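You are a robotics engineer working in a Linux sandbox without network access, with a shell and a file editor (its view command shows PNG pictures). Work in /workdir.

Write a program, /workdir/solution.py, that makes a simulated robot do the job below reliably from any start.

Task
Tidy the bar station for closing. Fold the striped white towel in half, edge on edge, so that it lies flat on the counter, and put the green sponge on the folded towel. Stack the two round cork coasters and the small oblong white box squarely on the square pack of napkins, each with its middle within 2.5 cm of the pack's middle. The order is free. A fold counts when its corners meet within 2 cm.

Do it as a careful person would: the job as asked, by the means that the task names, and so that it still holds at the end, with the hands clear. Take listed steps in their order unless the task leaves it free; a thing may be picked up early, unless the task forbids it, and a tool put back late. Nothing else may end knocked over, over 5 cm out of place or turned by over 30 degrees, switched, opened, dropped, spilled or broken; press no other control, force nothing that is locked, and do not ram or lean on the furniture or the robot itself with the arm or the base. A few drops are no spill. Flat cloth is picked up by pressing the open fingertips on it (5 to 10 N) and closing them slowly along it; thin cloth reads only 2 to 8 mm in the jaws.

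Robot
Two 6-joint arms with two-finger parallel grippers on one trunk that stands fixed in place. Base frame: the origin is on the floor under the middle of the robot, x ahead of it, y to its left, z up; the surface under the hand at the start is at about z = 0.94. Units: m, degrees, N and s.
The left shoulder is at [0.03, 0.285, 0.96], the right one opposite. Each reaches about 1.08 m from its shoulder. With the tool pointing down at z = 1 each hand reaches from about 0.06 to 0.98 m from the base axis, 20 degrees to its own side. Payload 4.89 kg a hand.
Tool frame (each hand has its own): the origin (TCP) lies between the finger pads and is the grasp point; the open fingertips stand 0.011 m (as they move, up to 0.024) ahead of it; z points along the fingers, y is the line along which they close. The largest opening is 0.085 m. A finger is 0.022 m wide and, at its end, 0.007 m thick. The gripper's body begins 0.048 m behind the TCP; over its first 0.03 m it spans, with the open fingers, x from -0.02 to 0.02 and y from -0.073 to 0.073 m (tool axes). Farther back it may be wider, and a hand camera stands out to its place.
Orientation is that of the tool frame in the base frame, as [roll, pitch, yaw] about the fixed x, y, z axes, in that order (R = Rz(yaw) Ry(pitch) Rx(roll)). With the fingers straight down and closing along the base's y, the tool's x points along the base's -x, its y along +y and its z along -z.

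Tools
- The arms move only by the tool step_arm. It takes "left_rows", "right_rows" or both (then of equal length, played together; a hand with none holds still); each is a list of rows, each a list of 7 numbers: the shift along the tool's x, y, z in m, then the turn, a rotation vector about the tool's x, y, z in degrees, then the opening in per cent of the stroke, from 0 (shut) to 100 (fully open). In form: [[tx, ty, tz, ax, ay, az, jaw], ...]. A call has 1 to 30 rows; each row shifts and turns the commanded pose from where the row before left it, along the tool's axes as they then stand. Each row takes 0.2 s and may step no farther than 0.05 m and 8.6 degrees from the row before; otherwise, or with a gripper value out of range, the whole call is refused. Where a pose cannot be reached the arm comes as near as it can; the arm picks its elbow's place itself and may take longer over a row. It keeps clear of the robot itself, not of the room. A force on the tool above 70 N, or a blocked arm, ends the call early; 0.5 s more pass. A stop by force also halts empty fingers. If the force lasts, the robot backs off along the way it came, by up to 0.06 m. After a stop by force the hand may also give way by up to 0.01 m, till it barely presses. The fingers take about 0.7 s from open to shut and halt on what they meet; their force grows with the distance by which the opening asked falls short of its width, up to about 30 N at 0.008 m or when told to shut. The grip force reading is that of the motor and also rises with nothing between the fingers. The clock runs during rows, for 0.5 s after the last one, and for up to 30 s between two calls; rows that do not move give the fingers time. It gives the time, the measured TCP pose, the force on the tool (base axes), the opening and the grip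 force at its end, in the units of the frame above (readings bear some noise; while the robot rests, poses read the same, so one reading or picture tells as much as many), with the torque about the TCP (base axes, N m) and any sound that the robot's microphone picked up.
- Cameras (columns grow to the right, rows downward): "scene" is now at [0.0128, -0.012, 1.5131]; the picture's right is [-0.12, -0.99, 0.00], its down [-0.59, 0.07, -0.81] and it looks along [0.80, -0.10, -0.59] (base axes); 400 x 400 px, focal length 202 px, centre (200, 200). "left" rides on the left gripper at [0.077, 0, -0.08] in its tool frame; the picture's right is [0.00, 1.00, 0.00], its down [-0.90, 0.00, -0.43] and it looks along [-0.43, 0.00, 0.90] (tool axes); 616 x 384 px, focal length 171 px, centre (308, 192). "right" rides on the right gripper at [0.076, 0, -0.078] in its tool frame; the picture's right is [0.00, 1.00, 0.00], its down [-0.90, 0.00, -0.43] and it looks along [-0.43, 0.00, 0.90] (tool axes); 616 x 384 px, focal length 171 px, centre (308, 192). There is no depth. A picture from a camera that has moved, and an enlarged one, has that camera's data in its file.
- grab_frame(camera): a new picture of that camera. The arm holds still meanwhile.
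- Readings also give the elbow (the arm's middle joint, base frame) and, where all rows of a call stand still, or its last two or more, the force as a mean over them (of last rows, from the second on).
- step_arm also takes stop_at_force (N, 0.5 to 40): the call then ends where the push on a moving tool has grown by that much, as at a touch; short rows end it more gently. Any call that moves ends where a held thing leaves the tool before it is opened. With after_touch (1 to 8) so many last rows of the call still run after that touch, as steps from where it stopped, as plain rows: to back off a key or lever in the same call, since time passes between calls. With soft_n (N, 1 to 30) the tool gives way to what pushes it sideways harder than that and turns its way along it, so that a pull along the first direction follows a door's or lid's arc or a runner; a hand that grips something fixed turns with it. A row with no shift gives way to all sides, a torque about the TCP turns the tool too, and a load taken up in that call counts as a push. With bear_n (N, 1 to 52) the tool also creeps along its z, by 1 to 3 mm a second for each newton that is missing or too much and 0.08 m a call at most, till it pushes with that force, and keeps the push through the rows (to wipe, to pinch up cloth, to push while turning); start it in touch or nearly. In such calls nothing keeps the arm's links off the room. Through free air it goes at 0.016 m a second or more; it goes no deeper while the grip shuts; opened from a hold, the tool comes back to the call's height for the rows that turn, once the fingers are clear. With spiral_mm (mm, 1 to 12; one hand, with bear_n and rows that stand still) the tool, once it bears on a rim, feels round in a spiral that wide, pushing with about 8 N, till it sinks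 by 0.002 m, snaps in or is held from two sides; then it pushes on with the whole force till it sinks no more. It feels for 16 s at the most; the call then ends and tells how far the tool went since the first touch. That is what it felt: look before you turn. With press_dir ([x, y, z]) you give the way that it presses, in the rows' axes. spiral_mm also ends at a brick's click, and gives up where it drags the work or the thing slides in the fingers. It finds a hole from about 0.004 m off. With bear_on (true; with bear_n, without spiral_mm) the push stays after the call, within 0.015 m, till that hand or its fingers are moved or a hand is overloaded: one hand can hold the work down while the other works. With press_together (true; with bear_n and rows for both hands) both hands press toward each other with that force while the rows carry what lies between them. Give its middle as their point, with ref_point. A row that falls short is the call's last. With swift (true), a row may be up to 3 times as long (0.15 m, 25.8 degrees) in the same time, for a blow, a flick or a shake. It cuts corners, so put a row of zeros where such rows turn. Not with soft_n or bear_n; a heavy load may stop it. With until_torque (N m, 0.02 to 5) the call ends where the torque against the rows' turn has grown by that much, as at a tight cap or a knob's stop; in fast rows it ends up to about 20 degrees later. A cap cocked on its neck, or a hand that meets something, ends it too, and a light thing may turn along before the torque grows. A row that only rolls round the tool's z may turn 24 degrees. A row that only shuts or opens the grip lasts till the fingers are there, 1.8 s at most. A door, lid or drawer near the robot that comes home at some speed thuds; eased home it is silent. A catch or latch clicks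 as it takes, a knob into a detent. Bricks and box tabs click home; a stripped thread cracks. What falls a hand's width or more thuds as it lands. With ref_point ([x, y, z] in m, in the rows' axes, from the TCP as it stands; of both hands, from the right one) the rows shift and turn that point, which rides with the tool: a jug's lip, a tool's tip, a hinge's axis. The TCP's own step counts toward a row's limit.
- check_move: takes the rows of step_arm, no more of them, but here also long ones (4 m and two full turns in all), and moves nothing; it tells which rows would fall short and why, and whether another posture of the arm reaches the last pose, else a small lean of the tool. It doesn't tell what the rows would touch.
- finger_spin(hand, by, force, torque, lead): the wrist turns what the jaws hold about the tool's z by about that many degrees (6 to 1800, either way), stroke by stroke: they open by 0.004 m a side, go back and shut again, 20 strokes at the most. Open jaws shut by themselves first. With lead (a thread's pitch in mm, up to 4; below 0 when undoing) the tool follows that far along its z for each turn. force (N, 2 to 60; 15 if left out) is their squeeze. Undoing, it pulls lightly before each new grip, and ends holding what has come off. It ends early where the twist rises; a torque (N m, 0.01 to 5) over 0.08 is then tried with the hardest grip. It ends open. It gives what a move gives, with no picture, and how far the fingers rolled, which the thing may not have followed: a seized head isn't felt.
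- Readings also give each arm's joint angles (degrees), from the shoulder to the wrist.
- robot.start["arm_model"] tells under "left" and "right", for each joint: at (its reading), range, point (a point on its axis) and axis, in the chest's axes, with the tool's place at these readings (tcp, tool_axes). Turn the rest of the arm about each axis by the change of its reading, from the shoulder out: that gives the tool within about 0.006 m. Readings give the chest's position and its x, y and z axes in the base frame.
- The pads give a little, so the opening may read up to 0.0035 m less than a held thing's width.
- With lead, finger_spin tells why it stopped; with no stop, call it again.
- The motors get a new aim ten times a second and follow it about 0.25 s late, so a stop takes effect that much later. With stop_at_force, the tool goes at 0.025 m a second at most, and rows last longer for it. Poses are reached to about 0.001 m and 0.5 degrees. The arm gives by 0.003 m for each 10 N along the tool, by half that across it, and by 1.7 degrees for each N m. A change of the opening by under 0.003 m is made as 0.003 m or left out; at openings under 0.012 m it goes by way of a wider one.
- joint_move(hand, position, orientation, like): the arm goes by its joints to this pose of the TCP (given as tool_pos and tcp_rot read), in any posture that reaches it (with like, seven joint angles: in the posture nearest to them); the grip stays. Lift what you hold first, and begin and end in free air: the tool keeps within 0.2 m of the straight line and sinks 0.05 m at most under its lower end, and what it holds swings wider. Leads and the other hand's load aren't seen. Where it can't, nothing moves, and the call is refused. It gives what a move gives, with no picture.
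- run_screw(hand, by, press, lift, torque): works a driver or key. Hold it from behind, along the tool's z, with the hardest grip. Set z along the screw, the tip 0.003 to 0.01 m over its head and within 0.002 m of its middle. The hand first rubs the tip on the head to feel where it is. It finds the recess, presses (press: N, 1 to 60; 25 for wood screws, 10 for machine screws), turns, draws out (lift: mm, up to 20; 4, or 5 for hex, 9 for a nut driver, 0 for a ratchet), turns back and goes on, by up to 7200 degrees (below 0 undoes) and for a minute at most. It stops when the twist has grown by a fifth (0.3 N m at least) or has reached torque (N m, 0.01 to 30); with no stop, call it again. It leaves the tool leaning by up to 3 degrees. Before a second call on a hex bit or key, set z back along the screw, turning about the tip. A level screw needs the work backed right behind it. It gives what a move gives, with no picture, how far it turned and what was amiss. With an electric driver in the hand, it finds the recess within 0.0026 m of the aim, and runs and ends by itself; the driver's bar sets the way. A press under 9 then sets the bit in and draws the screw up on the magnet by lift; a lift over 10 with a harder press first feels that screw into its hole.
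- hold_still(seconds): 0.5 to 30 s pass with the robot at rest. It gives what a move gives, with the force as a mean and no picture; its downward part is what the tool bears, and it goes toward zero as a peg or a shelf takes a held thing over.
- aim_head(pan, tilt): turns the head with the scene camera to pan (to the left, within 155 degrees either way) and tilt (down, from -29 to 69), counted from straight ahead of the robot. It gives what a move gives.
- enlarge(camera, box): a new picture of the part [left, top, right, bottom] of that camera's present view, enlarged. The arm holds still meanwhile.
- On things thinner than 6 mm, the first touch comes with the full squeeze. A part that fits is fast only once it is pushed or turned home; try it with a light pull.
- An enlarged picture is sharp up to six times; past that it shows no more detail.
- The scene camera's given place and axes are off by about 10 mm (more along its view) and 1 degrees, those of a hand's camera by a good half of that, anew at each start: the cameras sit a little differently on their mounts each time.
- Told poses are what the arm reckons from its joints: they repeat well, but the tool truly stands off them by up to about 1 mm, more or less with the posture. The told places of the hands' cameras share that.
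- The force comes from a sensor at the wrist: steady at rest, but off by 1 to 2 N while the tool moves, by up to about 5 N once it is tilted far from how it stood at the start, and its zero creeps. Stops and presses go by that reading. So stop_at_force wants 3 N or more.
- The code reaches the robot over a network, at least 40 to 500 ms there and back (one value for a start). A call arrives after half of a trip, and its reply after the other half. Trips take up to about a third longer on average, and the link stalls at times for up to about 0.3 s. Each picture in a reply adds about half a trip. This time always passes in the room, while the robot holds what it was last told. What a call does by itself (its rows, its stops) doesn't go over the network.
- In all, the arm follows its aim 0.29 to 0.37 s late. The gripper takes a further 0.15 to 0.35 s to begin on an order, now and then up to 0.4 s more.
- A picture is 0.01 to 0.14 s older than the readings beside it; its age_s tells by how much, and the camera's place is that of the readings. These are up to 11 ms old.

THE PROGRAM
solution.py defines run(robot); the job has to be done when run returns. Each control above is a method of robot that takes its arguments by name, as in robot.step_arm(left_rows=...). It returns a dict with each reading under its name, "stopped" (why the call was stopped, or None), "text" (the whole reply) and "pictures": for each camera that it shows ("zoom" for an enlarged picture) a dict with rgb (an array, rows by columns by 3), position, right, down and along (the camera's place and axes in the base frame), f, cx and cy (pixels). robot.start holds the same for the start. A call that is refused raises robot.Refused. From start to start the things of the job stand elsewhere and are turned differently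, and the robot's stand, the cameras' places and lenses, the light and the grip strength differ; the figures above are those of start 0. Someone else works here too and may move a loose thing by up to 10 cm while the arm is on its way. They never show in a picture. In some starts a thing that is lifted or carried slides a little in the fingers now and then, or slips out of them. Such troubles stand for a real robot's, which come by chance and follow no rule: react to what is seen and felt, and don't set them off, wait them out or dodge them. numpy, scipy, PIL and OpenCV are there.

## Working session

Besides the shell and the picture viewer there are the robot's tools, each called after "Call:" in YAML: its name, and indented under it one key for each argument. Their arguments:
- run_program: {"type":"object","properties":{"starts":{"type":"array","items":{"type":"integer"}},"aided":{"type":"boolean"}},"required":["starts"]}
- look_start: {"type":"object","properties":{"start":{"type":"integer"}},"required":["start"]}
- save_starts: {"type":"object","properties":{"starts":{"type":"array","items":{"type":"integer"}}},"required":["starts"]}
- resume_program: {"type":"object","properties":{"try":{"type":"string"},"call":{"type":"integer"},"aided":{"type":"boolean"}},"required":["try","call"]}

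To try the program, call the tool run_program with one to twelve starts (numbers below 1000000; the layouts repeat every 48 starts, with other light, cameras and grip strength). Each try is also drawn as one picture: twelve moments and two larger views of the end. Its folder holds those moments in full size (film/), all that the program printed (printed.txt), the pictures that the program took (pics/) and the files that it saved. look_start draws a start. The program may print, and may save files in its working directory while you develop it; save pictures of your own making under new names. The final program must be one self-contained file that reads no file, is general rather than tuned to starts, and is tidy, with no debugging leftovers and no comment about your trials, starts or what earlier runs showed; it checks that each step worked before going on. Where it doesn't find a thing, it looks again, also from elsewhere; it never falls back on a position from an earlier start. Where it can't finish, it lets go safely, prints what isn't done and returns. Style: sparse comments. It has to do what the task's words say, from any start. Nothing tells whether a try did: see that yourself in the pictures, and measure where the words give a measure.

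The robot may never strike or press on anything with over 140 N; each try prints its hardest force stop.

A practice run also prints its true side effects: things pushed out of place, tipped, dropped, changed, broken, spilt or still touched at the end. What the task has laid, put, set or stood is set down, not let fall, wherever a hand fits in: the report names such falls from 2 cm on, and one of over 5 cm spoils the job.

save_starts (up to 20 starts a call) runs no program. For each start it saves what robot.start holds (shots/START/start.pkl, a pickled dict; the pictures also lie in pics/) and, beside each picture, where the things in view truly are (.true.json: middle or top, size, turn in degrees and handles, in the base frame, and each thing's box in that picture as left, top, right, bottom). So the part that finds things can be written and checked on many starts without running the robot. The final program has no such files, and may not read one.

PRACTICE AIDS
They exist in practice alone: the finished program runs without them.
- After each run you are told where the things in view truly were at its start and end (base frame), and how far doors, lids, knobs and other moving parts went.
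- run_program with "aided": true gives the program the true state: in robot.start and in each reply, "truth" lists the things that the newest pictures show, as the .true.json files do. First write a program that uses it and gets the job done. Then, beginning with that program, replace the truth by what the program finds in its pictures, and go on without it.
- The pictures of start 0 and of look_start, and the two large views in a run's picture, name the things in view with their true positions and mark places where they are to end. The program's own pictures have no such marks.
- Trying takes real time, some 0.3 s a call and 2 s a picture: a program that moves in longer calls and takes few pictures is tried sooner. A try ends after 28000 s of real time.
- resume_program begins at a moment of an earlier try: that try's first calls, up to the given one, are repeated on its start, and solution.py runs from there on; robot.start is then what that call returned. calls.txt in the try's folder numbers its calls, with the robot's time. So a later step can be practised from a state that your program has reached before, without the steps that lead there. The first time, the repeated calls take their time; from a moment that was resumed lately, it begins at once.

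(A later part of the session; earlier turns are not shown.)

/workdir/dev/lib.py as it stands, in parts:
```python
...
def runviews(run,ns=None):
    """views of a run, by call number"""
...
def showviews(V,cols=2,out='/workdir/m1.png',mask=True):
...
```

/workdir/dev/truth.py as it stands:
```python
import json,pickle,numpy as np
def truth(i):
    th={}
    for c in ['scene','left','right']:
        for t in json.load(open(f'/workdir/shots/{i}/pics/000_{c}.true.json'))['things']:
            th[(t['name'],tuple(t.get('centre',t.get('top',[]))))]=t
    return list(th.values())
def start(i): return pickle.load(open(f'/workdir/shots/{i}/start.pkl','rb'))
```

```bash
cd /workdir/runs; cut -c1-250 021_start37/log.txt | sed -n 1,150p
```

```text
survey
  #1 t=2 1s n=6 l[0.5,0.22,1.22] F[-0.4,1.4,0.4] w85.0 g0 r[0.5,-0.22,1.22] F[-0.3,-0.3,-0.3] w85.0 g0 
  ** #2 coaster now at [0.532, -0.266, 0.943] tilt 0
  #4 t=6 3s n=15 l[0.62,0.24,1.2] F[-0.1,0.3,0.5] w85.0 g0 r[0.62,-0.24,1.201] F[-0.1,-0.1,0.] w85.0 g0 
  #7 t=9 2s n=10 l[0.81,0.2,1.14] F[-0.1,0.7,1.2] w85.0 g0 r[0.81,-0.199,1.141] F[-0.2,0.1,0.6] w85.0 g0 
  #10 t=13 2s n=12 l[0.75,0.24,1.179] F[0.,0.3,0.3] w85.0 g0 r[0.75,-0.241,1.18] F[0.5,0.4,0.8] w85.0 g0 
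  #13 t=17 2s n=14 l[0.62,0.17,1.18] F[0.1,0.2,0.4] w85.0 g0 r[0.62,-0.17,1.18] F[0.5,-1.6,-0.4] w85.0 g0 
see_towel
  -> corners [[0.46,0.384],[0.454,0.084],[0.736,0.076],[0.738,0.378]] [0.311,0.289] [[0.74, 0.073, 0.941], [0.742, 0.375, 0.941], [0.458, 0.383, 0.941], [0.456, 0.082, 0.943]] 0.943
see_towel
  -> corners [[0.458,0.38],[0.454,0.084],[0.738,0.074],[0.74,0.374]] [0.309,0.291] [[0.74, 0.073, 0.941], [0.742, 0.375, 0.941], [0.458, 0.383, 0.941], [0.456, 0.082, 0.943]] 0.943
see_towel
  -> corners [[0.458,0.38],[0.454,0.084],[0.738,0.074],[0.74,0.374]] [0.309,0.291] [[0.74, 0.073, 0.941], [0.742, 0.375, 0.941], [0.458, 0.383, 0.941], [0.456, 0.082, 0.943]] 0.943
fold
  #16 t=36 10s n=24 l[0.604,0.354,1.088] F[-0.3,0.2,0.9] w85.0 g0 r[0.596,0.102,1.088] F[-0.5,-1.2,-0.2] w85.0 g0 
see_towel
  -> corners [[0.462,0.382],[0.456,0.086],[0.738,0.074],[0.74,0.376]] [0.311,0.291] [[0.74, 0.073, 0.941], [0.742, 0.375, 0.941], [0.458, 0.383, 0.941], [0.456, 0.082, 0.943]] 0.943
pinch
  #19 t=39 2s n=7 l[0.606,0.356,0.984] F[-0.2,0.1,1.2] w27.3 g0 r[0.598,0.103,0.984] F[-1.,-0.1,0.4] w27.7 g0 
  #20 t=41 3s n=7 stop_at_force=4 l[0.606,0.356,0.965] F[0.2,0.3,1.9] w27.3 g0 STOP stopped in row 7 (left hand): the force on the tool changed by as much as was asked; the c
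  #21 t=43 5s n=7 stop_at_force=4 r[0.597,0.103,0.965] F[1.1,-1.3,0.9] w27.7 g0 STOP stopped in row 7 (right hand): the force on the tool changed by as much as was asked; the 
  #22 t=44 4s n=3 bear_n=7 l[0.606,0.356,0.965] F[-0.1,0.2,6.8] w27.7 g0 r[0.597,0.103,0.965] F[1.4,-1.6,7.5] w27.7 g0 
  #23 t=56 44s n=8 bear_n=7 l[0.606,0.356,0.965] F[0.1,0.4,6.7] w2.0 g13 r[0.597,0.103,0.965] F[-2.,-0.4,6.9] w2.3 g12 
  #24 t=58 14s n=5 l[0.606,0.356,0.987] F[0.1,0.1,-0.2] w2.0 g13 r[0.597,0.103,0.986] F[0.,0.,-0.3] w2.0 g12 
lay
  #25 t=60 11s n=11 l[0.667,0.355,1.109] F[-0.6,0.5,-0.1] w2.0 g13 r[0.659,0.101,1.109] F[-0.5,0.9,0.2] w2.0 g12 
  #26 t=65 16s n=17 l[0.501,0.358,0.976] F[0.,0.,1.2] w2.0 g12 r[0.494,0.107,0.976] F[-0.2,-0.1,0.9] w2.0 g12 
  #27 t=67 5s n=4 l[0.501,0.358,0.976] F[0.1,0.2,1.] w25.4 g0 r[0.494,0.107,0.976] F[0.3,0.5,0.9] w25.4 g0 
  #28 t=68 2s n=5 l[0.479,0.359,1.032] F[-0.1,0.7,1.2] w25.4 g0 r[0.471,0.107,1.032] F[0.3,0.,0.1] w25.4 g0 
  #29 t=71 2s n=9 l[0.593,0.361,1.169] F[0.4,-0.1,-0.2] w85.0 g0 r[0.594,0.101,1.17] F[-0.1,0.1,0.2] w85.0 g0 
  ** #30 bar towel now at [0.567, 0.231, 0.942] tilt None
see_towel
  -> corners [[0.501,0.389],[0.49,0.076],[0.634,0.073],[0.648,0.374]] [0.317,0.157] [[0.635, 0.079, 0.943], [0.631, 0.38, 0.942], [0.65, 0.372, 0.941], [0.625, 0.072, 0.941]] 0.954
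lay_sponge
bring sponge
  #32 t=76 3s n=19 l[0.798,0.15,1.093] F[-0.2,0.6,0.3] w85.0 g0 r[0.359,-0.4,1.202] F[0.3,-0.2,-0.5] w85.0 g0 
find sponge
spot sponge
     refine sponge [0.798,0.15] r0.012 0.80 n1
     refine sponge [0.798,0.15] r0.008 0.79 n1
     refine sponge [0.798,0.15] r0.004 0.80 n1
  -> True [0.798,0.15] yaw 16 foot 0.940 true [0.799, 0.15, 0.956] tilt None err 1.0
take sponge
  #34 t=79 2s n=5 l[0.799,0.15,1.017] F[-0.2,0.5,0.6] w85.0 g0 
  #35 t=82 2s n=13 stop_at_force=4 l[0.798,0.149,0.967] F[0.3,-0.1,0.9] w85.0 g0 
  #36 t=85 7s n=6 l[0.798,0.149,0.97] F[0.6,0.5,5.] w39.8 g10 
set_down
ferry
  #37 t=89 12s n=18 l[0.572,0.228,0.993] F[0.8,0.6,0.2] w38.6 g8 
holding
  -> True -0.0 [16.  0.  0.]
  #38 t=92 14s n=7 stop_at_force=3.5 l[0.572,0.228,0.976] F[0.1,0.7,1.8] w39.4 g9 STOP stopped in row 7 (left hand): the force on the tool changed by as much as was asked; the c
release
  #39 t=94 9s n=4 l[0.572,0.228,0.976] F[0.4,0.6,0.5] w85.0 g0 
  #40 t=96 5s n=9 l[0.573,0.228,1.101] F[0.,0.3,-0.1] w85.0 g0 
find sponge
  ** #41 sponge now at [0.571, 0.229, 0.958] tilt None
spot sponge
     refine sponge [0.571,0.226] r0.012 0.82 n1
     refine sponge [0.571,0.226] r0.008 0.83 n1
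     refine sponge [0.571,0.226] r0.004 0.83 n1
  -> True [0.571,0.226] yaw 88 foot 0.946 true [0.571, 0.229, 0.958] tilt None err 3.0
pile
find pack
  #42 t=104 5s n=30 l[0.914,0.005,1.17] F[-0.5,0.5,1.4] w85.0 g0 r[0.914,-0.254,1.169] F[0.,0.3,1.4] w85.0 g0 
spot pack
     refine pack [0.939,-0.137] r0.012 0.70 n1
     refine pack [0.939,-0.137] r0.008 0.70 n1
     refine pack [0.831,-0.042] r0.008 0.00 n0
     refine pack [0.822,0.002] r0.008 0.05 n1
     refine pack [0.939,-0.137] r0.004 0.70 n1
  -> True [0.939,-0.137] yaw 33 foot 0.940 true [0.94, -0.136, 0.96] tilt 0 err 1.5
bring first coaster
  #45 t=110 4s n=19 l[0.573,0.118,1.057] F[-1.1,-0.6,-0.2] w85.0 g0 r[0.463,0.026,1.057] F[0.2,0.6,1.5] w85.0 g0 
find first coaster
spot first coaster
     refine coaster [0.578,-0.] r0.012 0.78 n2
     refine coaster [0.578,-0.] r0.008 0.78 n2
     refine coaster [0.593,0.062] r0.008 0.13 n2
     refine coaster [0.579,-0.001] r0.004 0.78 n2
  -> True [0.579,-0.001] yaw 0 foot 0.940 true [0.578, 0.0, 0.943] tilt 0 err 1.3
take first coaster
  #48 t=112 2s n=5 l[0.604,0.078,0.999] F[-1.5,-0.3,-1.] w0.0 g20 r[0.496,-0.013,1.] F[0.2,-0.3,1.5] w0.0 g20 
  #49 t=116 3s n=12 stop_at_force=4 l[0.627,0.055,0.966] F[-1.4,-0.5,-0.7] w0.0 g20 r[0.517,-0.039,0.965] F[0.1,0.2,0.9] w0.0 g19 
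  #50 t=117 2s n=2 stop_at_force=4 l[0.626,0.053,0.961] F[-0.7,-0.7,0.2] w0.0 g20 STOP stopped in row 2 (left hand): the force on the tool changed by as much as was asked; the c
  #51 t=118 1s n=2 stop_at_force=4 r[0.517,-0.038,0.961] F[0.5,-0.7,3.5] w0.0 g19 
  #52 t=120 2s n=4 l[0.62,0.049,0.961] F[-0.5,-0.5,-0.6] w0.0 g19 r[0.523,-0.032,0.961] F[-1.4,-0.7,4.5] w0.0 g19 
  #53 t=122 3s n=5 bear_n=10 press_together=True l[0.619,0.048,0.962] F[5.1,5.,0.4] w0.0 g14 r[0.525,-0.031,0.961] F[-6.7,-6.1,6.] w0.0 g14 
ferry
  #54 t=126 8s n=18 l[0.813,-0.022,1.005] F[4.6,9.7,0.2] w0.0 g14 r[0.749,-0.126,1.004] F[-6.5,-9.,1.] w0.0 g14 
holding
  -> True 11.6 [-140.   25.  -33.]
  ** #55 coaster now at [0.789, -0.079, 0.986] tilt 0
spot pack
     refine pack [0.939,-0.137] r0.012 0.00 n0
     refine pack [0.951,-0.009] r0.008 0.00 n0
     refine pack [0.816,-0.177] r0.008 0.00 n0
  -> False [0.939,-0.137] yaw 33 foot 0.940 true [0.94, -0.136, 0.96] tilt 0 err 1.5
set_down
ferry
  #57 t=130 7s n=13 l[0.948,-0.075,1.016] F[2.6,10.8,0.5] w0.0 g14 r[0.909,-0.191,1.017] F[-4.1,-9.1,1.5] w0.0 g14 
holding
  -> True 11.3 [-140.   25.  -33.]
  #58 t=132 3s n=6 stop_at_force=4.0 l[0.948,-0.075,1.002] F[-1.2,1.1,1.2] w0.0 g14 r[0.909,-0.191,1.002] F[-0.9,-0.2,1.5] w0.0 g19 STOP stopped in row 6 (left hand): the force on the tool changed by as much as was asked; the c
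release
  #59 t=134 2s n=5 l[0.951,-0.065,1.002] F[-1.,0.,0.8] w0.0 g19 r[0.906,-0.202,1.002] F[0.3,0.,1.6] w0.0 g19 
  #60 t=136 2s n=9 l[0.874,-0.037,1.096] F[-0.2,-0.1,-0.1] w85.0 g0 r[0.829,-0.173,1.096] F[0.3,0.3,1.5] w85.0 g0 
find first coaster
  ** #61 coaster now at [0.938, -0.137, 0.983] tilt 0
spot first coaster
     refine coaster [0.939,-0.136] r0.012 0.81 n2
     refine coaster [0.939,-0.136] r0.008 0.80 n2
     refine coaster [0.939,-0.136] r0.004 0.81 n2
  -> True [0.939,-0.136] yaw 30 foot 0.980 true [0.938, -0.137, 0.983] tilt 0 err 0.9
bring second coaster
  #63 t=141 3s n=17 l[0.448,-0.194,1.066] F[-0.4,1.,0.9] w85.0 g0 r[0.447,-0.335,1.063] F[0.,0.6,1.9] w85.0 g0 
find second coaster
spot second coaster
     refine coaster [0.533,-0.265] r0.012 0.81 n2
     refine coaster [0.533,-0.265] r0.008 0.81 n2
     refine coaster [0.533,-0.265] r0.004 0.80 n2
  -> True [0.533,-0.265] yaw 0 foot 0.940 true [0.532, -0.266, 0.943] tilt 0 err 0.9
take second coaster
  #66 t=143 3s n=5 l[0.493,-0.194,1.003] F[-1.,0.7,1.7] w0.0 g19 r[0.492,-0.336,1.004] F[-1.,0.3,1.7] w0.0 g17 
  #67 t=147 7s n=13 stop_at_force=4 l[0.523,-0.194,0.967] F[-1.1,0.4,1.2] w0.0 g18 r[0.523,-0.336,0.966] F[-0.3,0.4,1.8] w0.0 g17 
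  #68 t=148 2s n=2 stop_at_force=4 l[0.522,-0.194,0.962] F[-0.7,0.3,2.5] w0.0 g18 STOP stopped in row 2 (left hand): the force on the tool changed by as much as was asked; the c
  #69 t=149 2s n=2 stop_at_force=4 r[0.522,-0.336,0.962] F[0.,0.8,4.4] w0.0 g17 
  #70 t=151 3s n=4 l[0.522,-0.203,0.962] F[-0.3,0.6,1.4] w0.0 g19 r[0.522,-0.329,0.962] F[0.2,-1.1,5.2] w0.0 g17 
  #71 t=152 4s n=5 bear_n=10 press_together=True l[0.523,-0.204,0.962] F[-0.2,11.8,2.] w0.0 g14 r[0.522,-0.327,0.962] F[0.1,-10.1,3.6] w0.0 g17 
ferry
  #72 t=157 15s n=19 l[0.786,-0.125,1.012] F[0.8,10.7,1.2] w0.0 g15 r[0.77,-0.246,1.013] F[-2.5,-9.8,0.8] w0.0 g14 
holding
  -> True 10.4 [-90.  36.  -2.]
  ** #73 coaster now at [0.788, -0.187, 0.993] tilt 1
spot first coaster
     refine coaster [0.939,-0.136] r0.012 0.00 n0
     refine coaster [0.927,-0.132] r0.008 0.00 n0
     refine coaster [0.898,-0.118] r0.008 0.10 n1
  -> False [0.939,-0.136] yaw 30 foot 0.980 true [0.938, -0.137, 0.983] tilt 0 err 0.9
set_down
ferry
  #75 t=161 7s n=12 l[0.942,-0.076,1.022] F[1.7,11.,0.9] w0.0 g14 r[0.917,-0.195,1.024] F[-3.5,-10.1,1.8] w0.0 g14 
holding
  -> True 10.9 [-90.  36.  -2.]
  #76 t=162 4s n=6 stop_at_force=4.0 l[0.943,-0.076,1.008] F[-1.,1.8,2.9] w0.0 g14 r[0.918,-0.196,1.008] F[-0.4,-0.1,1.3] w0.0 g17 STOP stopped in row 6 (left hand): the force on the tool changed by as much as was asked; the c
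release
  #77 t=164 2s n=5 l[0.945,-0.065,1.008] F[-0.5,0.,0.7] w0.0 g19 r[0.915,-0.207,1.008] F[0.7,1.,0.9] w0.0 g17 
  #78 t=167 2s n=9 l[0.873,-0.053,1.109] F[-0.6,0.6,0.6] w85.0 g0 r[0.843,-0.194,1.11] F[-0.2,0.3,1.1] w84.6 g0 
find second coaster
spot second coaster
```

```bash
cd /workdir/runs; for s in 10 24 30 16 45 7 39; do echo == $s; grep -h "corners\|\*\*\|TROUBLE" 021_start$s/log.txt | cut -c1-230 | head -24; done
```

```text
== 10
  ** #2 coaster now at [1.015, 0.386, 0.943] tilt 0
  -> corners [[0.81,0.028],[0.812,-0.274],[1.1,-0.282],[1.097,0.023]] [0.316,0.298] [[0.81, 0.026, 0.941], [0.808, -0.275, 0.941], [1.092, -0.283, 0.941], [1.094, 0.018, 0.943]] 0.943
  -> corners [[0.81,0.024],[0.808,-0.276],[1.092,-0.282],[1.096,0.016]] [0.313,0.295] [[0.81, 0.026, 0.941], [0.808, -0.275, 0.941], [1.092, -0.283, 0.941], [1.094, 0.018, 0.943]] 0.943
  -> corners [[0.81,0.024],[0.808,-0.276],[1.092,-0.282],[1.096,0.016]] [0.313,0.295] [[0.81, 0.026, 0.941], [0.808, -0.275, 0.941], [1.092, -0.283, 0.941], [1.094, 0.018, 0.943]] 0.943
  -> corners [[0.812,0.026],[0.81,-0.276],[1.094,-0.282],[1.096,0.016]] [0.314,0.294] [[0.81, 0.026, 0.941], [0.808, -0.275, 0.941], [1.092, -0.283, 0.941], [1.094, 0.018, 0.943]] 0.943
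  ** #26 bar towel now at [0.898, -0.05, 0.941] tilt None
  -> corners [[0.754,0.104],[0.752,-0.192],[1.034,-0.202],[1.038,0.1]] [0.311,0.291] [[0.753, 0.108, 0.941], [0.75, -0.194, 0.941], [1.034, -0.202, 0.941], [1.037, 0.099, 0.943]] 0.943
  -> corners [[0.754,0.106],[0.75,-0.196],[1.034,-0.202],[1.038,0.096]] [0.313,0.293] [[0.753, 0.108, 0.941], [0.75, -0.194, 0.941], [1.034, -0.202, 0.941], [1.037, 0.099, 0.943]] 0.943
  ** #42 bar towel now at [0.822, -0.042, 0.943] tilt None
  -> corners [[0.76,0.106],[0.752,-0.196],[0.894,-0.194],[0.888,0.116]] [0.314,0.148] [[0.885, 0.116, 0.941], [0.892, -0.186, 0.941], [0.895, -0.19, 0.943], [0.886, 0.111, 0.944]] 0.965
  -> corners [[0.76,0.114],[0.754,-0.202],[0.896,-0.194],[0.89,0.116]] [0.322,0.148] [[0.885, 0.116, 0.941], [0.892, -0.186, 0.941], [0.895, -0.19, 0.943], [0.886, 0.111, 0.944]] 0.965
  ** #56 sponge now at [0.829, -0.042, 0.958] tilt None
  ** #71 coaster now at [0.783, 0.085, 0.988] tilt 1
  ** #77 coaster now at [0.693, -0.051, 0.983] tilt 0
  ** #77 napkin pack now at [0.694, -0.05, 0.96] tilt 0
  ** #86 coaster now at [1.028, 0.292, 0.943] tilt 0
  ** #94 coaster now at [0.965, 0.23, 0.943] tilt 0
  ** #102 coaster now at [0.935, 0.178, 0.943] tilt 0
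  ** #114 coaster now at [0.807, 0.063, 0.991] tilt 0
  ** #115 coaster now at [0.693, -0.051, 0.983] tilt 0
  ** #120 coaster now at [0.687, -0.048, 0.989] tilt 0
  ** #128 cocktail pick box now at [0.532, -0.004, 1.003] tilt 0
  ** #133 cocktail pick box now at [0.688, -0.043, 1.007] tilt 0
  TROUBLE in bring the box would not come to its place
== 24
  ** #2 coaster now at [1.014, 0.371, 0.943] tilt 0
  -> corners [[0.808,0.016],[0.814,-0.272],[1.094,-0.28],[1.098,0.01]] [0.302,0.294] [[0.81, 0.027, 0.941], [0.808, -0.275, 0.941], [1.092, -0.283, 0.941], [1.094, 0.018, 0.943]] 0.943
  -> corners [[0.81,0.024],[0.806,-0.274],[1.09,-0.282],[1.098,0.016]] [0.311,0.295] [[0.81, 0.027, 0.941], [0.808, -0.275, 0.941], [1.092, -0.283, 0.941], [1.094, 0.018, 0.943]] 0.943
  -> corners [[0.81,0.024],[0.806,-0.274],[1.09,-0.282],[1.098,0.016]] [0.311,0.295] [[0.81, 0.027, 0.941], [0.808, -0.275, 0.941], [1.092, -0.283, 0.941], [1.094, 0.018, 0.943]] 0.943
  -> corners [[0.814,0.023],[0.81,-0.274],[1.084,-0.284],[1.096,0.016]] [0.306,0.295] [[0.81, 0.027, 0.941], [0.808, -0.275, 0.941], [1.092, -0.283, 0.941], [1.094, 0.018, 0.943]] 0.943
  ** #26 bar towel now at [0.908, -0.07, 0.941] tilt None
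  -> corners [[0.77,0.084],[0.764,-0.212],[1.044,-0.222],[1.048,0.08]] [0.311,0.288] [[0.763, 0.088, 0.941], [0.76, -0.214, 0.941], [1.044, -0.222, 0.941], [1.046, 0.08, 0.943]] 0.943
  -> corners [[0.766,0.084],[0.764,-0.212],[1.04,-0.222],[1.048,0.076]] [0.308,0.29] [[0.763, 0.088, 0.941], [0.76, -0.214, 0.941], [1.044, -0.222, 0.941], [1.046, 0.08, 0.943]] 0.943
  ** #42 bar towel now at [0.825, -0.059, 0.943] tilt None
  -> corners [[0.764,-0.066],[0.768,-0.21],[0.904,-0.208],[0.906,-0.085]] [0.161,0.144] [[0.872, 0.105, 0.941], [0.899, -0.196, 0.941], [0.904, -0.209, 0.942], [0.893, 0.093, 0.943]] 0.963
  -> corners [[0.895,0.094],[0.78,0.129],[0.8,-0.234],[0.904,-0.208]] [0.147,0.365] [[0.872, 0.105, 0.941], [0.899, -0.196, 0.941], [0.904, -0.209, 0.942], [0.893, 0.093, 0.943]] 0.963
  ** #56 sponge now at [0.835, -0.051, 0.958] tilt None
  ** #67 coaster now at [0.995, 0.062, 0.943] tilt 0
  ** #78 coaster now at [0.863, 0.147, 0.976] tilt 1
  ** #84 coaster now at [0.729, 0.233, 0.983] tilt 0
  ** #93 coaster now at [0.993, 0.284, 0.943] tilt 0
  ** #101 coaster now at [0.992, 0.193, 0.943] tilt 0
  ** #109 coaster now at [0.986, 0.102, 0.943] tilt 0
  ** #120 coaster now at [0.871, 0.16, 0.985] tilt 0
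  ** #121 coaster now at [0.729, 0.233, 0.983] tilt 0
  ** #134 cocktail pick box now at [0.594, 0.151, 1.006] tilt 0
  ** #139 cocktail pick box now at [0.73, 0.233, 1.007] tilt 0
== 30
  ** #2 coaster now at [0.463, -0.382, 0.943] tilt 0
  -> corners [[0.411,0.28],[0.408,-0.024],[0.69,-0.026],[0.69,0.272]] [0.312,0.292] [[0.69, -0.027, 0.941], [0.692, 0.275, 0.941], [0.408, 0.283, 0.941], [0.406, -0.018, 0.943]] 0.943
  -> corners [[0.408,0.28],[0.404,-0.018],[0.688,-0.024],[0.69,0.274]] [0.311,0.291] [[0.69, -0.027, 0.941], [0.692, 0.275, 0.941], [0.408, 0.283, 0.941], [0.406, -0.018, 0.943]] 0.943
  -> corners [[0.408,0.28],[0.404,-0.018],[0.688,-0.024],[0.69,0.274]] [0.311,0.291] [[0.69, -0.027, 0.941], [0.692, 0.275, 0.941], [0.408, 0.283, 0.941], [0.406, -0.018, 0.943]] 0.943
  -> corners [[0.408,0.284],[0.404,-0.018],[0.688,-0.024],[0.69,0.276]] [0.314,0.292] [[0.69, -0.027, 0.941], [0.692, 0.275, 0.941], [0.408, 0.283, 0.941], [0.406, -0.018, 0.943]] 0.943
  ** #30 bar towel now at [0.508, 0.137, 0.942] tilt None
  -> corners [[0.445,0.298],[0.439,-0.017],[0.583,-0.017],[0.617,0.27]] [0.322,0.185] [[0.584, -0.016, 0.943], [0.573, 0.285, 0.943], [0.569, 0.289, 0.941], [0.579, -0.012, 0.941]] 0.96
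  TROUBLE in ferry the sponge is not in the fingers
  TROUBLE in set_down the sponge is not in the fingers
  TROUBLE in bring the sponge is not in the fingers
  TROUBLE in lay_sponge the sponge is not in the fingers
  ** #41 sponge now at [0.522, 0.136, 0.958] tilt None
  ** #53 coaster now at [0.706, -0.206, 0.992] tilt 1
  ** #59 coaster now at [0.855, -0.261, 0.983] tilt 0
  TROUBLE in bring a move fell short: the pose was not reached
  TROUBLE in pile a move fell short: the pose was not reached
  TROUBLE in bring a move fell short: the pose was not reached
  TROUBLE in pile a move fell short: the pose was not reached
  TROUBLE in bring a move fell short: the pose was not reached
  TROUBLE in pile a move fell short: the pose was not reached
  TROUBLE in bring a move fell short: the pose was not reached
  TROUBLE in pile a move fell short: the pose was not reached
  TROUBLE in bring a move fell short: the pose was not reached
  TROUBLE in pile a move fell short: the pose was not reached
== 16
  ** #2 coaster now at [0.469, -0.314, 0.943] tilt 0
  -> corners [[0.412,0.28],[0.406,-0.018],[0.688,-0.024],[0.69,0.274]] [0.309,0.291] [[0.69, -0.026, 0.941], [0.692, 0.275, 0.941], [0.408, 0.283, 0.941], [0.406, -0.018, 0.943]] 0.943
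  -> corners [[0.41,0.282],[0.404,-0.016],[0.686,-0.022],[0.69,0.274]] [0.306,0.29] [[0.69, -0.026, 0.941], [0.692, 0.275, 0.941], [0.408, 0.283, 0.941], [0.406, -0.018, 0.943]] 0.943
  -> corners [[0.41,0.282],[0.404,-0.016],[0.686,-0.022],[0.69,0.274]] [0.306,0.29] [[0.69, -0.026, 0.941], [0.692, 0.275, 0.941], [0.408, 0.283, 0.941], [0.406, -0.018, 0.943]] 0.943
  -> corners [[0.41,0.282],[0.406,-0.014],[0.688,-0.024],[0.69,0.276]] [0.308,0.29] [[0.69, -0.026, 0.941], [0.692, 0.275, 0.941], [0.408, 0.283, 0.941], [0.406, -0.018, 0.943]] 0.943
  ** #30 bar towel now at [0.517, 0.131, 0.942] tilt None
  -> corners [[0.453,0.287],[0.44,-0.022],[0.583,-0.027],[0.6,0.272]] [0.312,0.152] [[0.584, -0.022, 0.943], [0.582, 0.28, 0.942], [0.601, 0.272, 0.941], [0.574, -0.029, 0.941]] 0.954
  ** #43 sponge now at [0.522, 0.129, 0.958] tilt None
  ** #58 coaster now at [0.713, -0.191, 0.993] tilt 2
  ** #64 coaster now at [0.87, -0.221, 0.983] tilt 0
  ** #76 coaster now at [0.715, -0.256, 0.993] tilt 0
  TROUBLE in bring the box would not come to its place
  TROUBLE in pile the box would not come to its place
  TROUBLE in bring the box would not come to its place
  TROUBLE in pile the box would not come to its place
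  TROUBLE in bring the box would not come to its place
  TROUBLE in pile the box would not come to its place
  TROUBLE in bring the box would not come to its place
  TROUBLE in pile the box would not come to its place
  TROUBLE in bring the box would not come to its place
  TROUBLE in pile the box would not come to its place
== 45
  ** #2 coaster now at [0.462, -0.146, 0.943] tilt 0
  -> corners [[0.408,0.38],[0.402,0.08],[0.684,0.08],[0.687,0.378]] [0.315,0.295] [[0.69, 0.073, 0.941], [0.692, 0.375, 0.941], [0.408, 0.383, 0.941], [0.406, 0.082, 0.943]] 0.943
  -> corners [[0.41,0.38],[0.406,0.082],[0.688,0.076],[0.692,0.374]] [0.311,0.291] [[0.69, 0.073, 0.941], [0.692, 0.375, 0.941], [0.408, 0.383, 0.941], [0.406, 0.082, 0.943]] 0.943
  -> corners [[0.41,0.382],[0.406,0.082],[0.688,0.076],[0.69,0.372]] [0.311,0.291] [[0.69, 0.073, 0.941], [0.692, 0.375, 0.941], [0.408, 0.383, 0.941], [0.406, 0.082, 0.943]] 0.943
  -> corners [[0.41,0.382],[0.406,0.084],[0.688,0.076],[0.692,0.374]] [0.31,0.292] [[0.69, 0.073, 0.941], [0.692, 0.375, 0.941], [0.408, 0.383, 0.941], [0.406, 0.082, 0.943]] 0.943
  -> corners [[0.41,0.382],[0.406,0.084],[0.688,0.076],[0.692,0.374]] [0.31,0.292] [[0.69, 0.073, 0.941], [0.692, 0.375, 0.941], [0.408, 0.383, 0.941], [0.406, 0.082, 0.943]] 0.943
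  -> corners [[0.41,0.382],[0.406,0.086],[0.688,0.076],[0.69,0.374]] [0.308,0.292] [[0.69, 0.073, 0.941], [0.692, 0.375, 0.941], [0.408, 0.383, 0.941], [0.406, 0.082, 0.943]] 0.943
  ** #42 bar towel now at [0.516, 0.232, 0.942] tilt None
  -> corners [[0.452,0.388],[0.439,0.082],[0.581,0.075],[0.585,0.381]] [0.312,0.16] [[0.583, 0.08, 0.943], [0.58, 0.381, 0.95], [0.577, 0.371, 0.941], [0.573, 0.072, 0.941]] 0.953
  ** #53 sponge now at [0.993, 0.086, 0.956] tilt None
  ** #64 sponge now at [0.522, 0.231, 0.958] tilt None
  ** #79 coaster now at [0.686, 0.06, 0.984] tilt 1
  ** #85 coaster now at [0.833, 0.122, 0.983] tilt 0
  ** #97 coaster now at [0.704, 0.028, 0.986] tilt 2
  ** #111 cocktail pick box now at [0.935, 0.22, 1.015] tilt 0
  ** #116 cocktail pick box now at [0.835, 0.12, 1.007] tilt 0
== 7
  ** #2 coaster now at [0.493, -0.275, 0.943] tilt 0
  -> corners [[0.418,0.336],[0.41,0.04],[0.692,0.022],[0.692,0.33]] [0.322,0.294] [[0.69, 0.023, 0.941], [0.692, 0.325, 0.941], [0.408, 0.333, 0.941], [0.406, 0.032, 0.943]] 0.943
  -> corners [[0.408,0.332],[0.406,0.034],[0.688,0.026],[0.69,0.324]] [0.311,0.293] [[0.69, 0.023, 0.941], [0.692, 0.325, 0.941], [0.408, 0.333, 0.941], [0.406, 0.032, 0.943]] 0.943
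  -> corners [[0.408,0.332],[0.406,0.034],[0.688,0.026],[0.69,0.324]] [0.311,0.293] [[0.69, 0.023, 0.941], [0.692, 0.325, 0.941], [0.408, 0.333, 0.941], [0.406, 0.032, 0.943]] 0.943
  -> corners [[0.41,0.33],[0.406,0.034],[0.69,0.022],[0.688,0.324]] [0.312,0.292] [[0.69, 0.023, 0.941], [0.692, 0.325, 0.941], [0.408, 0.333, 0.941], [0.406, 0.032, 0.943]] 0.943
  ** #30 bar towel now at [0.517, 0.181, 0.942] tilt None
  -> corners [[0.452,0.34],[0.438,0.03],[0.581,0.022],[0.6,0.322]] [0.316,0.155] [[0.583, 0.028, 0.944], [0.582, 0.33, 0.942], [0.601, 0.322, 0.941], [0.574, 0.021, 0.941]] 0.953
  ** #45 sponge now at [0.521, 0.183, 0.958] tilt None
  ** #60 coaster now at [0.453, -0.095, 0.976] tilt 0
  ** #66 coaster now at [0.607, -0.051, 0.983] tilt 0
  ** #78 coaster now at [0.534, -0.194, 0.996] tilt 1
  ** #93 cocktail pick box now at [0.755, -0.105, 1.009] tilt 0
  ** #98 cocktail pick box now at [0.605, -0.05, 1.007] tilt 0
== 39
  ** #2 coaster now at [1.06, 0.327, 0.943] tilt 0
  -> corners [[0.808,0.03],[0.81,-0.274],[1.094,-0.282],[1.104,0.02]] [0.318,0.3] [[0.81, 0.026, 0.941], [0.808, -0.275, 0.941], [1.092, -0.283, 0.941], [1.094, 0.018, 0.943]] 0.943
  -> corners [[0.81,0.024],[0.81,-0.274],[1.094,-0.284],[1.096,0.02]] [0.311,0.295] [[0.81, 0.026, 0.941], [0.808, -0.275, 0.941], [1.092, -0.283, 0.941], [1.094, 0.018, 0.943]] 0.943
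  -> corners [[0.81,0.024],[0.81,-0.274],[1.094,-0.284],[1.096,0.02]] [0.311,0.295] [[0.81, 0.026, 0.941], [0.808, -0.275, 0.941], [1.092, -0.283, 0.941], [1.094, 0.018, 0.943]] 0.943
  -> corners [[0.814,0.024],[0.81,-0.276],[1.094,-0.284],[1.096,0.016]] [0.311,0.295] [[0.81, 0.026, 0.941], [0.808, -0.275, 0.941], [1.092, -0.283, 0.941], [1.094, 0.018, 0.943]] 0.943
  ** #26 bar towel now at [0.838, -0.069, 0.941] tilt None
  -> corners [[0.696,0.084],[0.694,-0.214],[0.976,-0.222],[0.98,0.084]] [0.308,0.292] [[0.693, 0.089, 0.941], [0.69, -0.213, 0.941], [0.974, -0.221, 0.941], [0.976, 0.08, 0.943]] 0.943
  -> corners [[0.696,0.084],[0.692,-0.214],[0.976,-0.222],[0.98,0.082]] [0.309,0.293] [[0.693, 0.089, 0.941], [0.69, -0.213, 0.941], [0.974, -0.221, 0.941], [0.976, 0.08, 0.943]] 0.943
  ** #42 bar towel now at [0.801, -0.07, 0.942] tilt None
  -> corners [[0.736,0.086],[0.728,-0.22],[0.866,-0.223],[0.878,0.084]] [0.312,0.152] [[0.875, 0.085, 0.941], [0.866, -0.217, 0.941], [0.863, -0.223, 0.943], [0.875, 0.078, 0.944]] 0.956
  TROUBLE in ferry the sponge is not in the fingers
  TROUBLE in set_down the sponge is not in the fingers
  TROUBLE in bring the sponge is not in the fingers
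  TROUBLE in lay_sponge the sponge is not in the fingers
  ** #53 sponge now at [0.806, -0.067, 0.958] tilt None
  ** #65 coaster now at [0.876, 0.161, 0.982] tilt 0
  ** #72 coaster now at [0.716, 0.151, 0.983] tilt 0
  ** #81 coaster now at [0.999, 0.266, 0.943] tilt 0
  ** #89 coaster now at [0.973, 0.18, 0.943] tilt 0
  ** #97 coaster now at [0.957, 0.123, 0.943] tilt 0
  ** #108 coaster now at [0.874, 0.133, 0.987] tilt 1
  ** #109 coaster now at [0.716, 0.151, 0.983] tilt 0
  ** #123 cocktail pick box now at [0.571, 0.087, 1.006] tilt 0
  ** #128 cocktail pick box now at [0.718, 0.152, 1.007] tilt 0
```

```bash
cd /workdir/runs; echo == 10; awk '/bring first coaster|bring second coaster/{f=1} f' 021_start10/log.txt | cut -c1-200 | grep -v "refine coaster" | sed -n '1,26p;85,150p'; echo == 16;  awk '/bring box/{f=1} f' 021_start16/log.txt | cut -c1-200 | head -40; echo == 30; grep -B4 -A6 "TROUBLE in bring a move" 021_start30/log.txt | cut -c1-220 | head -24
```

```text
== 10
bring first coaster
  #60 t=132 3s n=17 l[0.735,0.119,1.056] F[-2.4,-1.1,3.4] w84.7 g0 r[0.858,0.048,1.056] F[0.4,0.1,1.4] w85.3 g0 
find first coaster
spot first coaster
  -> True [0.842,0.166] yaw 0 foot 0.940 true [0.843, 0.165, 0.943] tilt 0 err 1.3
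take first coaster
  #63 t=134 1s n=5 l[0.759,0.163,1.] F[-2.8,-1.5,3.8] w0.0 g20 r[0.881,0.092,1.] F[0.1,0.3,1.5] w0.0 g18 
  #64 t=137 3s n=12 stop_at_force=4 l[0.774,0.192,0.964] F[-3.,-1.8,3.7] w0.0 g20 r[0.898,0.12,0.965] F[0.5,-0.5,1.3] w0.0 g18 
  #65 t=138 1s n=2 stop_at_force=4 l[0.775,0.191,0.962] F[-3.,-1.4,8.1] w0.0 g20 
  #66 t=140 1s n=2 stop_at_force=4 r[0.898,0.12,0.961] F[1.1,-0.7,3.6] w0.0 g19 
  #67 t=141 1s n=4 l[0.782,0.187,0.962] F[-5.1,-0.1,7.3] w0.0 g21 r[0.891,0.124,0.961] F[1.8,-1.,4.1] w0.0 g18 
  #68 t=143 3s n=5 bear_n=10 press_together=True l[0.784,0.186,0.962] F[-12.5,3.8,9.7] w0.0 g16 r[0.889,0.124,0.961] F[6.8,-4.5,2.2] w0.0 g15 
ferry
  #69 t=146 6s n=10 l[0.728,0.114,1.007] F[-6.9,2.8,2.8] w0.0 g15 r[0.824,0.038,1.007] F[4.6,-4.1,0.] w0.0 g16 
holding
  -> True 5.5 [-31.  22.  35.]
  #70 t=148 3s n=5 bear_n=10 press_together=True l[0.728,0.114,1.007] F[-9.2,4.8,3.2] w0.0 g15 r[0.824,0.038,1.007] F[7.5,-5.6,0.3] w0.0 g15 
  ** #71 coaster now at [0.783, 0.085, 0.988] tilt 1
spot pack
     refine pack [0.687,-0.043] r0.012 0.00 n0
     refine pack [0.66,0.084] r0.008 0.00 n0
  -> False [0.687,-0.043] yaw 74 foot 0.940 true [0.688, -0.043, 0.96] tilt 0 err 1.1
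set_down
ferry
  #73 t=152 6s n=12 l[0.64,-0.004,1.015] F[-7.7,6.7,2.8] w0.0 g15 r[0.717,-0.099,1.014] F[5.3,-6.7,0.1] w0.0 g15 
holding
  #106 t=228 2s n=5 l[0.868,0.231,1.] F[-1.9,-0.7,2.4] w0.0 g19 r[0.917,0.098,1.] F[-0.9,-0.3,-0.7] w0.0 g20 
  #107 t=231 4s n=12 stop_at_force=4 l[0.9,0.242,0.965] F[-2.1,-0.2,3.] w0.0 g19 r[0.947,0.108,0.965] F[-0.5,-0.1,-0.2] w0.0 g21 
  #108 t=232 2s n=2 stop_at_force=4 l[0.9,0.242,0.962] F[-2.6,0.4,6.3] w0.0 g19 
  #109 t=234 1s n=2 stop_at_force=4 r[0.948,0.108,0.961] F[-0.7,-0.5,2.1] w0.0 g20 
  #110 t=235 2s n=4 l[0.902,0.234,0.962] F[-2.9,2.4,7.1] w0.0 g20 r[0.946,0.116,0.961] F[-0.3,-2.2,2.4] w0.0 g20 
  #111 t=237 3s n=5 bear_n=10 press_together=True l[0.903,0.232,0.962] F[-6.5,9.6,7.3] w0.0 g15 r[0.945,0.117,0.961] F[2.5,-8.8,1.4] w0.0 g15 
ferry
  #112 t=241 6s n=14 l[0.779,0.119,1.011] F[-3.2,6.4,2.3] w0.0 g19 r[0.811,0.001,1.01] F[1.9,-6.7,-0.5] w0.0 g20 
holding
  -> True 6.8 [-71.  39.  12.]
  #113 t=243 3s n=5 bear_n=10 press_together=True l[0.779,0.119,1.01] F[-4.1,9.,2.5] w0.0 g15 r[0.812,0.001,1.01] F[2.1,-8.7,-1.3] w0.0 g15 
  ** #114 coaster now at [0.807, 0.063, 0.991] tilt 0
  ** #115 coaster now at [0.693, -0.051, 0.983] tilt 0
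spot first coaster
  -> False [0.693,-0.05] yaw -20 foot 0.980 true [0.693, -0.051, 0.983] tilt 0 err 1.2
set_down
ferry
  #116 t=247 6s n=12 l[0.664,0.015,1.023] F[-3.1,8.3,2.1] w0.0 g15 r[0.687,-0.105,1.021] F[1.,-7.4,-1.] w0.0 g20 
holding
  -> True 7.9 [-71.  39.  12.]
  #117 t=249 9s n=6 stop_at_force=4.0 l[0.664,0.015,1.007] F[-2.6,2.8,2.6] w0.0 g19 r[0.687,-0.106,1.006] F[0.2,-2.6,0.8] w0.0 g20 STOP stopped in row 6 (right hand): the force on the tool changed by 
release
  #118 t=250 7s n=5 l[0.662,0.023,1.007] F[-1.6,-0.7,2.1] w0.0 g19 r[0.689,-0.116,1.007] F[-0.9,0.,-1.1] w0.0 g20 
  #119 t=253 7s n=9 l[0.581,0.01,1.101] F[-1.6,-0.4,1.9] w84.7 g0 r[0.609,-0.13,1.1] F[-0.4,-0.6,-1.6] w84.7 g0 
find second coaster
  ** #120 coaster now at [0.687, -0.048, 0.989] tilt 0
spot second coaster
  -> True [0.688,-0.049] yaw -0 foot 0.986 true [0.687, -0.048, 0.989] tilt 0 err 1.8
bring box
  #122 t=259 4s n=21 l[0.421,0.023,1.09] F[0.5,-0.2,0.6] w84.7 g0 r[0.36,-0.4,1.199] F[-0.5,0.4,0.3] w84.7 g0 
find box
spot box
     refine box [0.421,0.025] r0.012 0.47 n1
     refine box [0.421,0.025] r0.008 0.35 n1
     refine box [0.398,0.104] r0.008 0.25 n1
     refine box [0.421,0.024] r0.004 0.47 n1
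  -> True [0.421,0.024] yaw -0 foot 0.940 true [0.422, 0.024, 0.955] tilt 0 err 1.0
take box
  #124 t=262 2s n=5 l[0.421,0.025,1.014] F[0.2,-0.4,1.1] w84.7 g0 
  #125 t=265 3s n=13 stop_at_force=4 l[0.421,0.024,0.963] F[0.1,-0.4,1.3] w84.7 g0 
  #126 t=268 2s n=6 l[0.421,0.024,0.964] F[0.1,-0.3,3.6] w59.2 g19 
ferry
  #127 t=271 3s n=11 l[0.531,-0.004,1.012] F[-0.3,-0.1,-0.2] w59.2 g19 
holding
  -> True 0.2 [-0.  0. -0.]
  ** #128 cocktail pick box now at [0.532, -0.004, 1.003] tilt 0
spot second coaster
  -> False [0.688,-0.049] yaw -0 foot 0.986 true [0.687, -0.048, 0.989] tilt 0 err 1.8
set_down
ferry
  #129 t=274 4s n=12 l[0.687,-0.043,1.028] F[-0.3,-0.1,0.3] w59.2 g19 
holding
  -> True 0.4 [-0.  0. -0.]
  #130 t=276 2s n=6 stop_at_force=3.5 l[0.687,-0.043,1.016] F[-0.1,-0.1,2.6] w59.2 g19 STOP stopped in row 6 (left hand): the force on the tool changed by as much as was asked; the c
release
  #131 t=278 2s n=4 l[0.687,-0.043,1.016] F[0.1,-0.2,1.1] w85.3 g0 
  #132 t=281 2s n=9 l[0.687,-0.043,1.141] F[-0.2,-0.4,0.1] w85.3 g0 
find box
  ** #133 cocktail pick box now at [0.688, -0.043, 1.007] tilt 0
spot box
     refine box [0.687,-0.043] r0.012 0.54 n1
     refine box [0.766,-0.116] r0.008 0.63 n1
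     refine box [0.687,-0.043] r0.008 0.52 n1
     refine box [0.755,0.044] r0.008 0.04 n1
     refine box [0.766,-0.116] r0.004 0.63 n1
  -> True [0.766,-0.116] yaw 4 foot 0.992 true [0.688, -0.043, 1.007] tilt 0 err 106.5
== 16
bring box
  #84 t=176 3s n=19 l[0.896,0.125,1.056] F[-0.5,1.,0.3] w85.1 g0 r[0.36,-0.399,1.201] F[0.,0.3,-0.3] w85.1 g0 
find box
spot box
     refine box [0.988,0.125] r0.012 0.00 n0
     refine box [0.966,0.126] r0.008 0.00 n0
     refine box [0.866,0.074] r0.008 0.13 n1
     refine box [0.924,0.055] r0.008 0.01 n1
  -> False [0.988,0.125] yaw 0 foot 0.940 true [0.987, 0.124, 0.955] tilt 0 err 1.3
  #86 t=182 4s n=22 l[0.929,0.228,1.17] F[-0.2,1.1,0.] w85.1 g0 r[0.928,-0.033,1.172] F[1.1,1.5,0.2] w85.1 g0 
spot box
     refine box [0.987,0.125] r0.012 0.64 n2
     refine box [0.987,0.125] r0.008 0.64 n2
     refine box [0.871,0.221] r0.008 0.14 n1
     refine box [0.987,0.125] r0.004 0.64 n2
  -> True [0.987,0.125] yaw 0 foot 0.940 true [0.987, 0.124, 0.955] tilt 0 err 0.9
  #89 t=189 4s n=22 l[0.895,0.124,1.058] F[0.2,1.2,0.2] w85.1 g0 r[0.359,-0.398,1.199] F[0.4,0.4,0.2] w85.1 g0 
find box
spot box
     refine box [0.987,0.125] r0.012 0.00 n0
     refine box [0.966,0.126] r0.008 0.00 n0
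     refine box [0.867,0.073] r0.008 0.13 n1
     refine box [0.929,0.051] r0.008 0.01 n1
  -> False [0.987,0.125] yaw 0 foot 0.940 true [0.987, 0.124, 0.955] tilt 0 err 0.9
  #91 t=195 4s n=22 l[0.929,0.229,1.171] F[-0.9,0.4,0.5] w85.1 g0 r[0.928,-0.032,1.169] F[0.9,1.4,0.2] w85.1 g0 
spot box
     refine box [0.987,0.125] r0.012 0.64 n2
     refine box [0.987,0.125] r0.008 0.64 n2
     refine box [0.869,0.221] r0.008 0.14 n1
     refine box [0.987,0.125] r0.004 0.64 n2
  -> True [0.987,0.125] yaw 0 foot 0.940 true [0.987, 0.124, 0.955] tilt 0 err 1.1
  #94 t=202 4s n=22 l[0.895,0.125,1.058] F[-0.9,0.7,0.2] w85.1 g0 r[0.362,-0.402,1.199] F[0.3,0.2,0.1] w85.1 g0 
find box
spot box
     refine box [0.987,0.125] r0.012 0.00 n0
     refine box [0.969,0.126] r0.008 0.00 n0
     refine box [0.867,0.073] r0.008 0.13 n1
     refine box [0.924,0.055] r0.008 0.01 n1
  -> False [0.987,0.125] yaw 0 foot 0.940 true [0.987, 0.124, 0.955] tilt 0 err 1.1
  #96 t=208 4s n=22 l[0.927,0.229,1.17] F[-1.,1.4,0.4] w85.1 g0 r[0.927,-0.03,1.17] F[0.9,1.,0.3] w85.1 g0 
== 30
     refine coaster [0.856,-0.259] r0.004 0.77 n2
  -> True [0.856,-0.259] yaw -10 foot 0.980 true [0.855, -0.261, 0.983] tilt 0 err 1.9
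bring first coaster
  #61 t=134 3s n=16 l[0.399,-0.285,1.115] F[-0.3,1.,-0.3] w85.1 g0 r[0.373,-0.412,1.116] F[1.9,0.9,0.7] w85.1 g0 
  TROUBLE in bring a move fell short: the pose was not reached
  TROUBLE in pile a move fell short: the pose was not reached
let_go
pile
bring first coaster
  #62 t=135 1s n=5 l[0.399,-0.285,1.115] F[-0.1,1.,-0.7] w85.1 g0 r[0.373,-0.412,1.116] F[1.8,0.9,0.8] w85.1 g0 
  TROUBLE in bring a move fell short: the pose was not reached
  TROUBLE in pile a move fell short: the pose was not reached
let_go
pile
bring first coaster
  #63 t=136 1s n=5 l[0.399,-0.284,1.115] F[-0.1,0.9,-1.] w85.1 g0 r[0.373,-0.412,1.116] F[1.7,0.4,0.7] w85.1 g0 
  TROUBLE in bring a move fell short: the pose was not reached
  TROUBLE in pile a move fell short: the pose was not reached
let_go
pile
bring first coaster
  #64 t=138 1s n=5 l[0.399,-0.284,1.115] F[-0.2,1.2,-1.3] w85.1 g0 r[0.373,-0.412,1.116] F[1.7,0.8,0.6] w85.1 g0 
  TROUBLE in bring a move fell short: the pose was not reached
  TROUBLE in pile a move fell short: the pose was not reached
```

```bash
cd /workdir/dev; python3 - <<'EOF'
from lib import *
A=runviews('021_start37',(55,56)); B=runviews('021_start10',(71,72,128,133,123)); C=runviews('021_start24',(42,43))
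showviews(list(A.values())+list(B.values())+list(C.values()),3)
EOF
```

```text
(no output)
```

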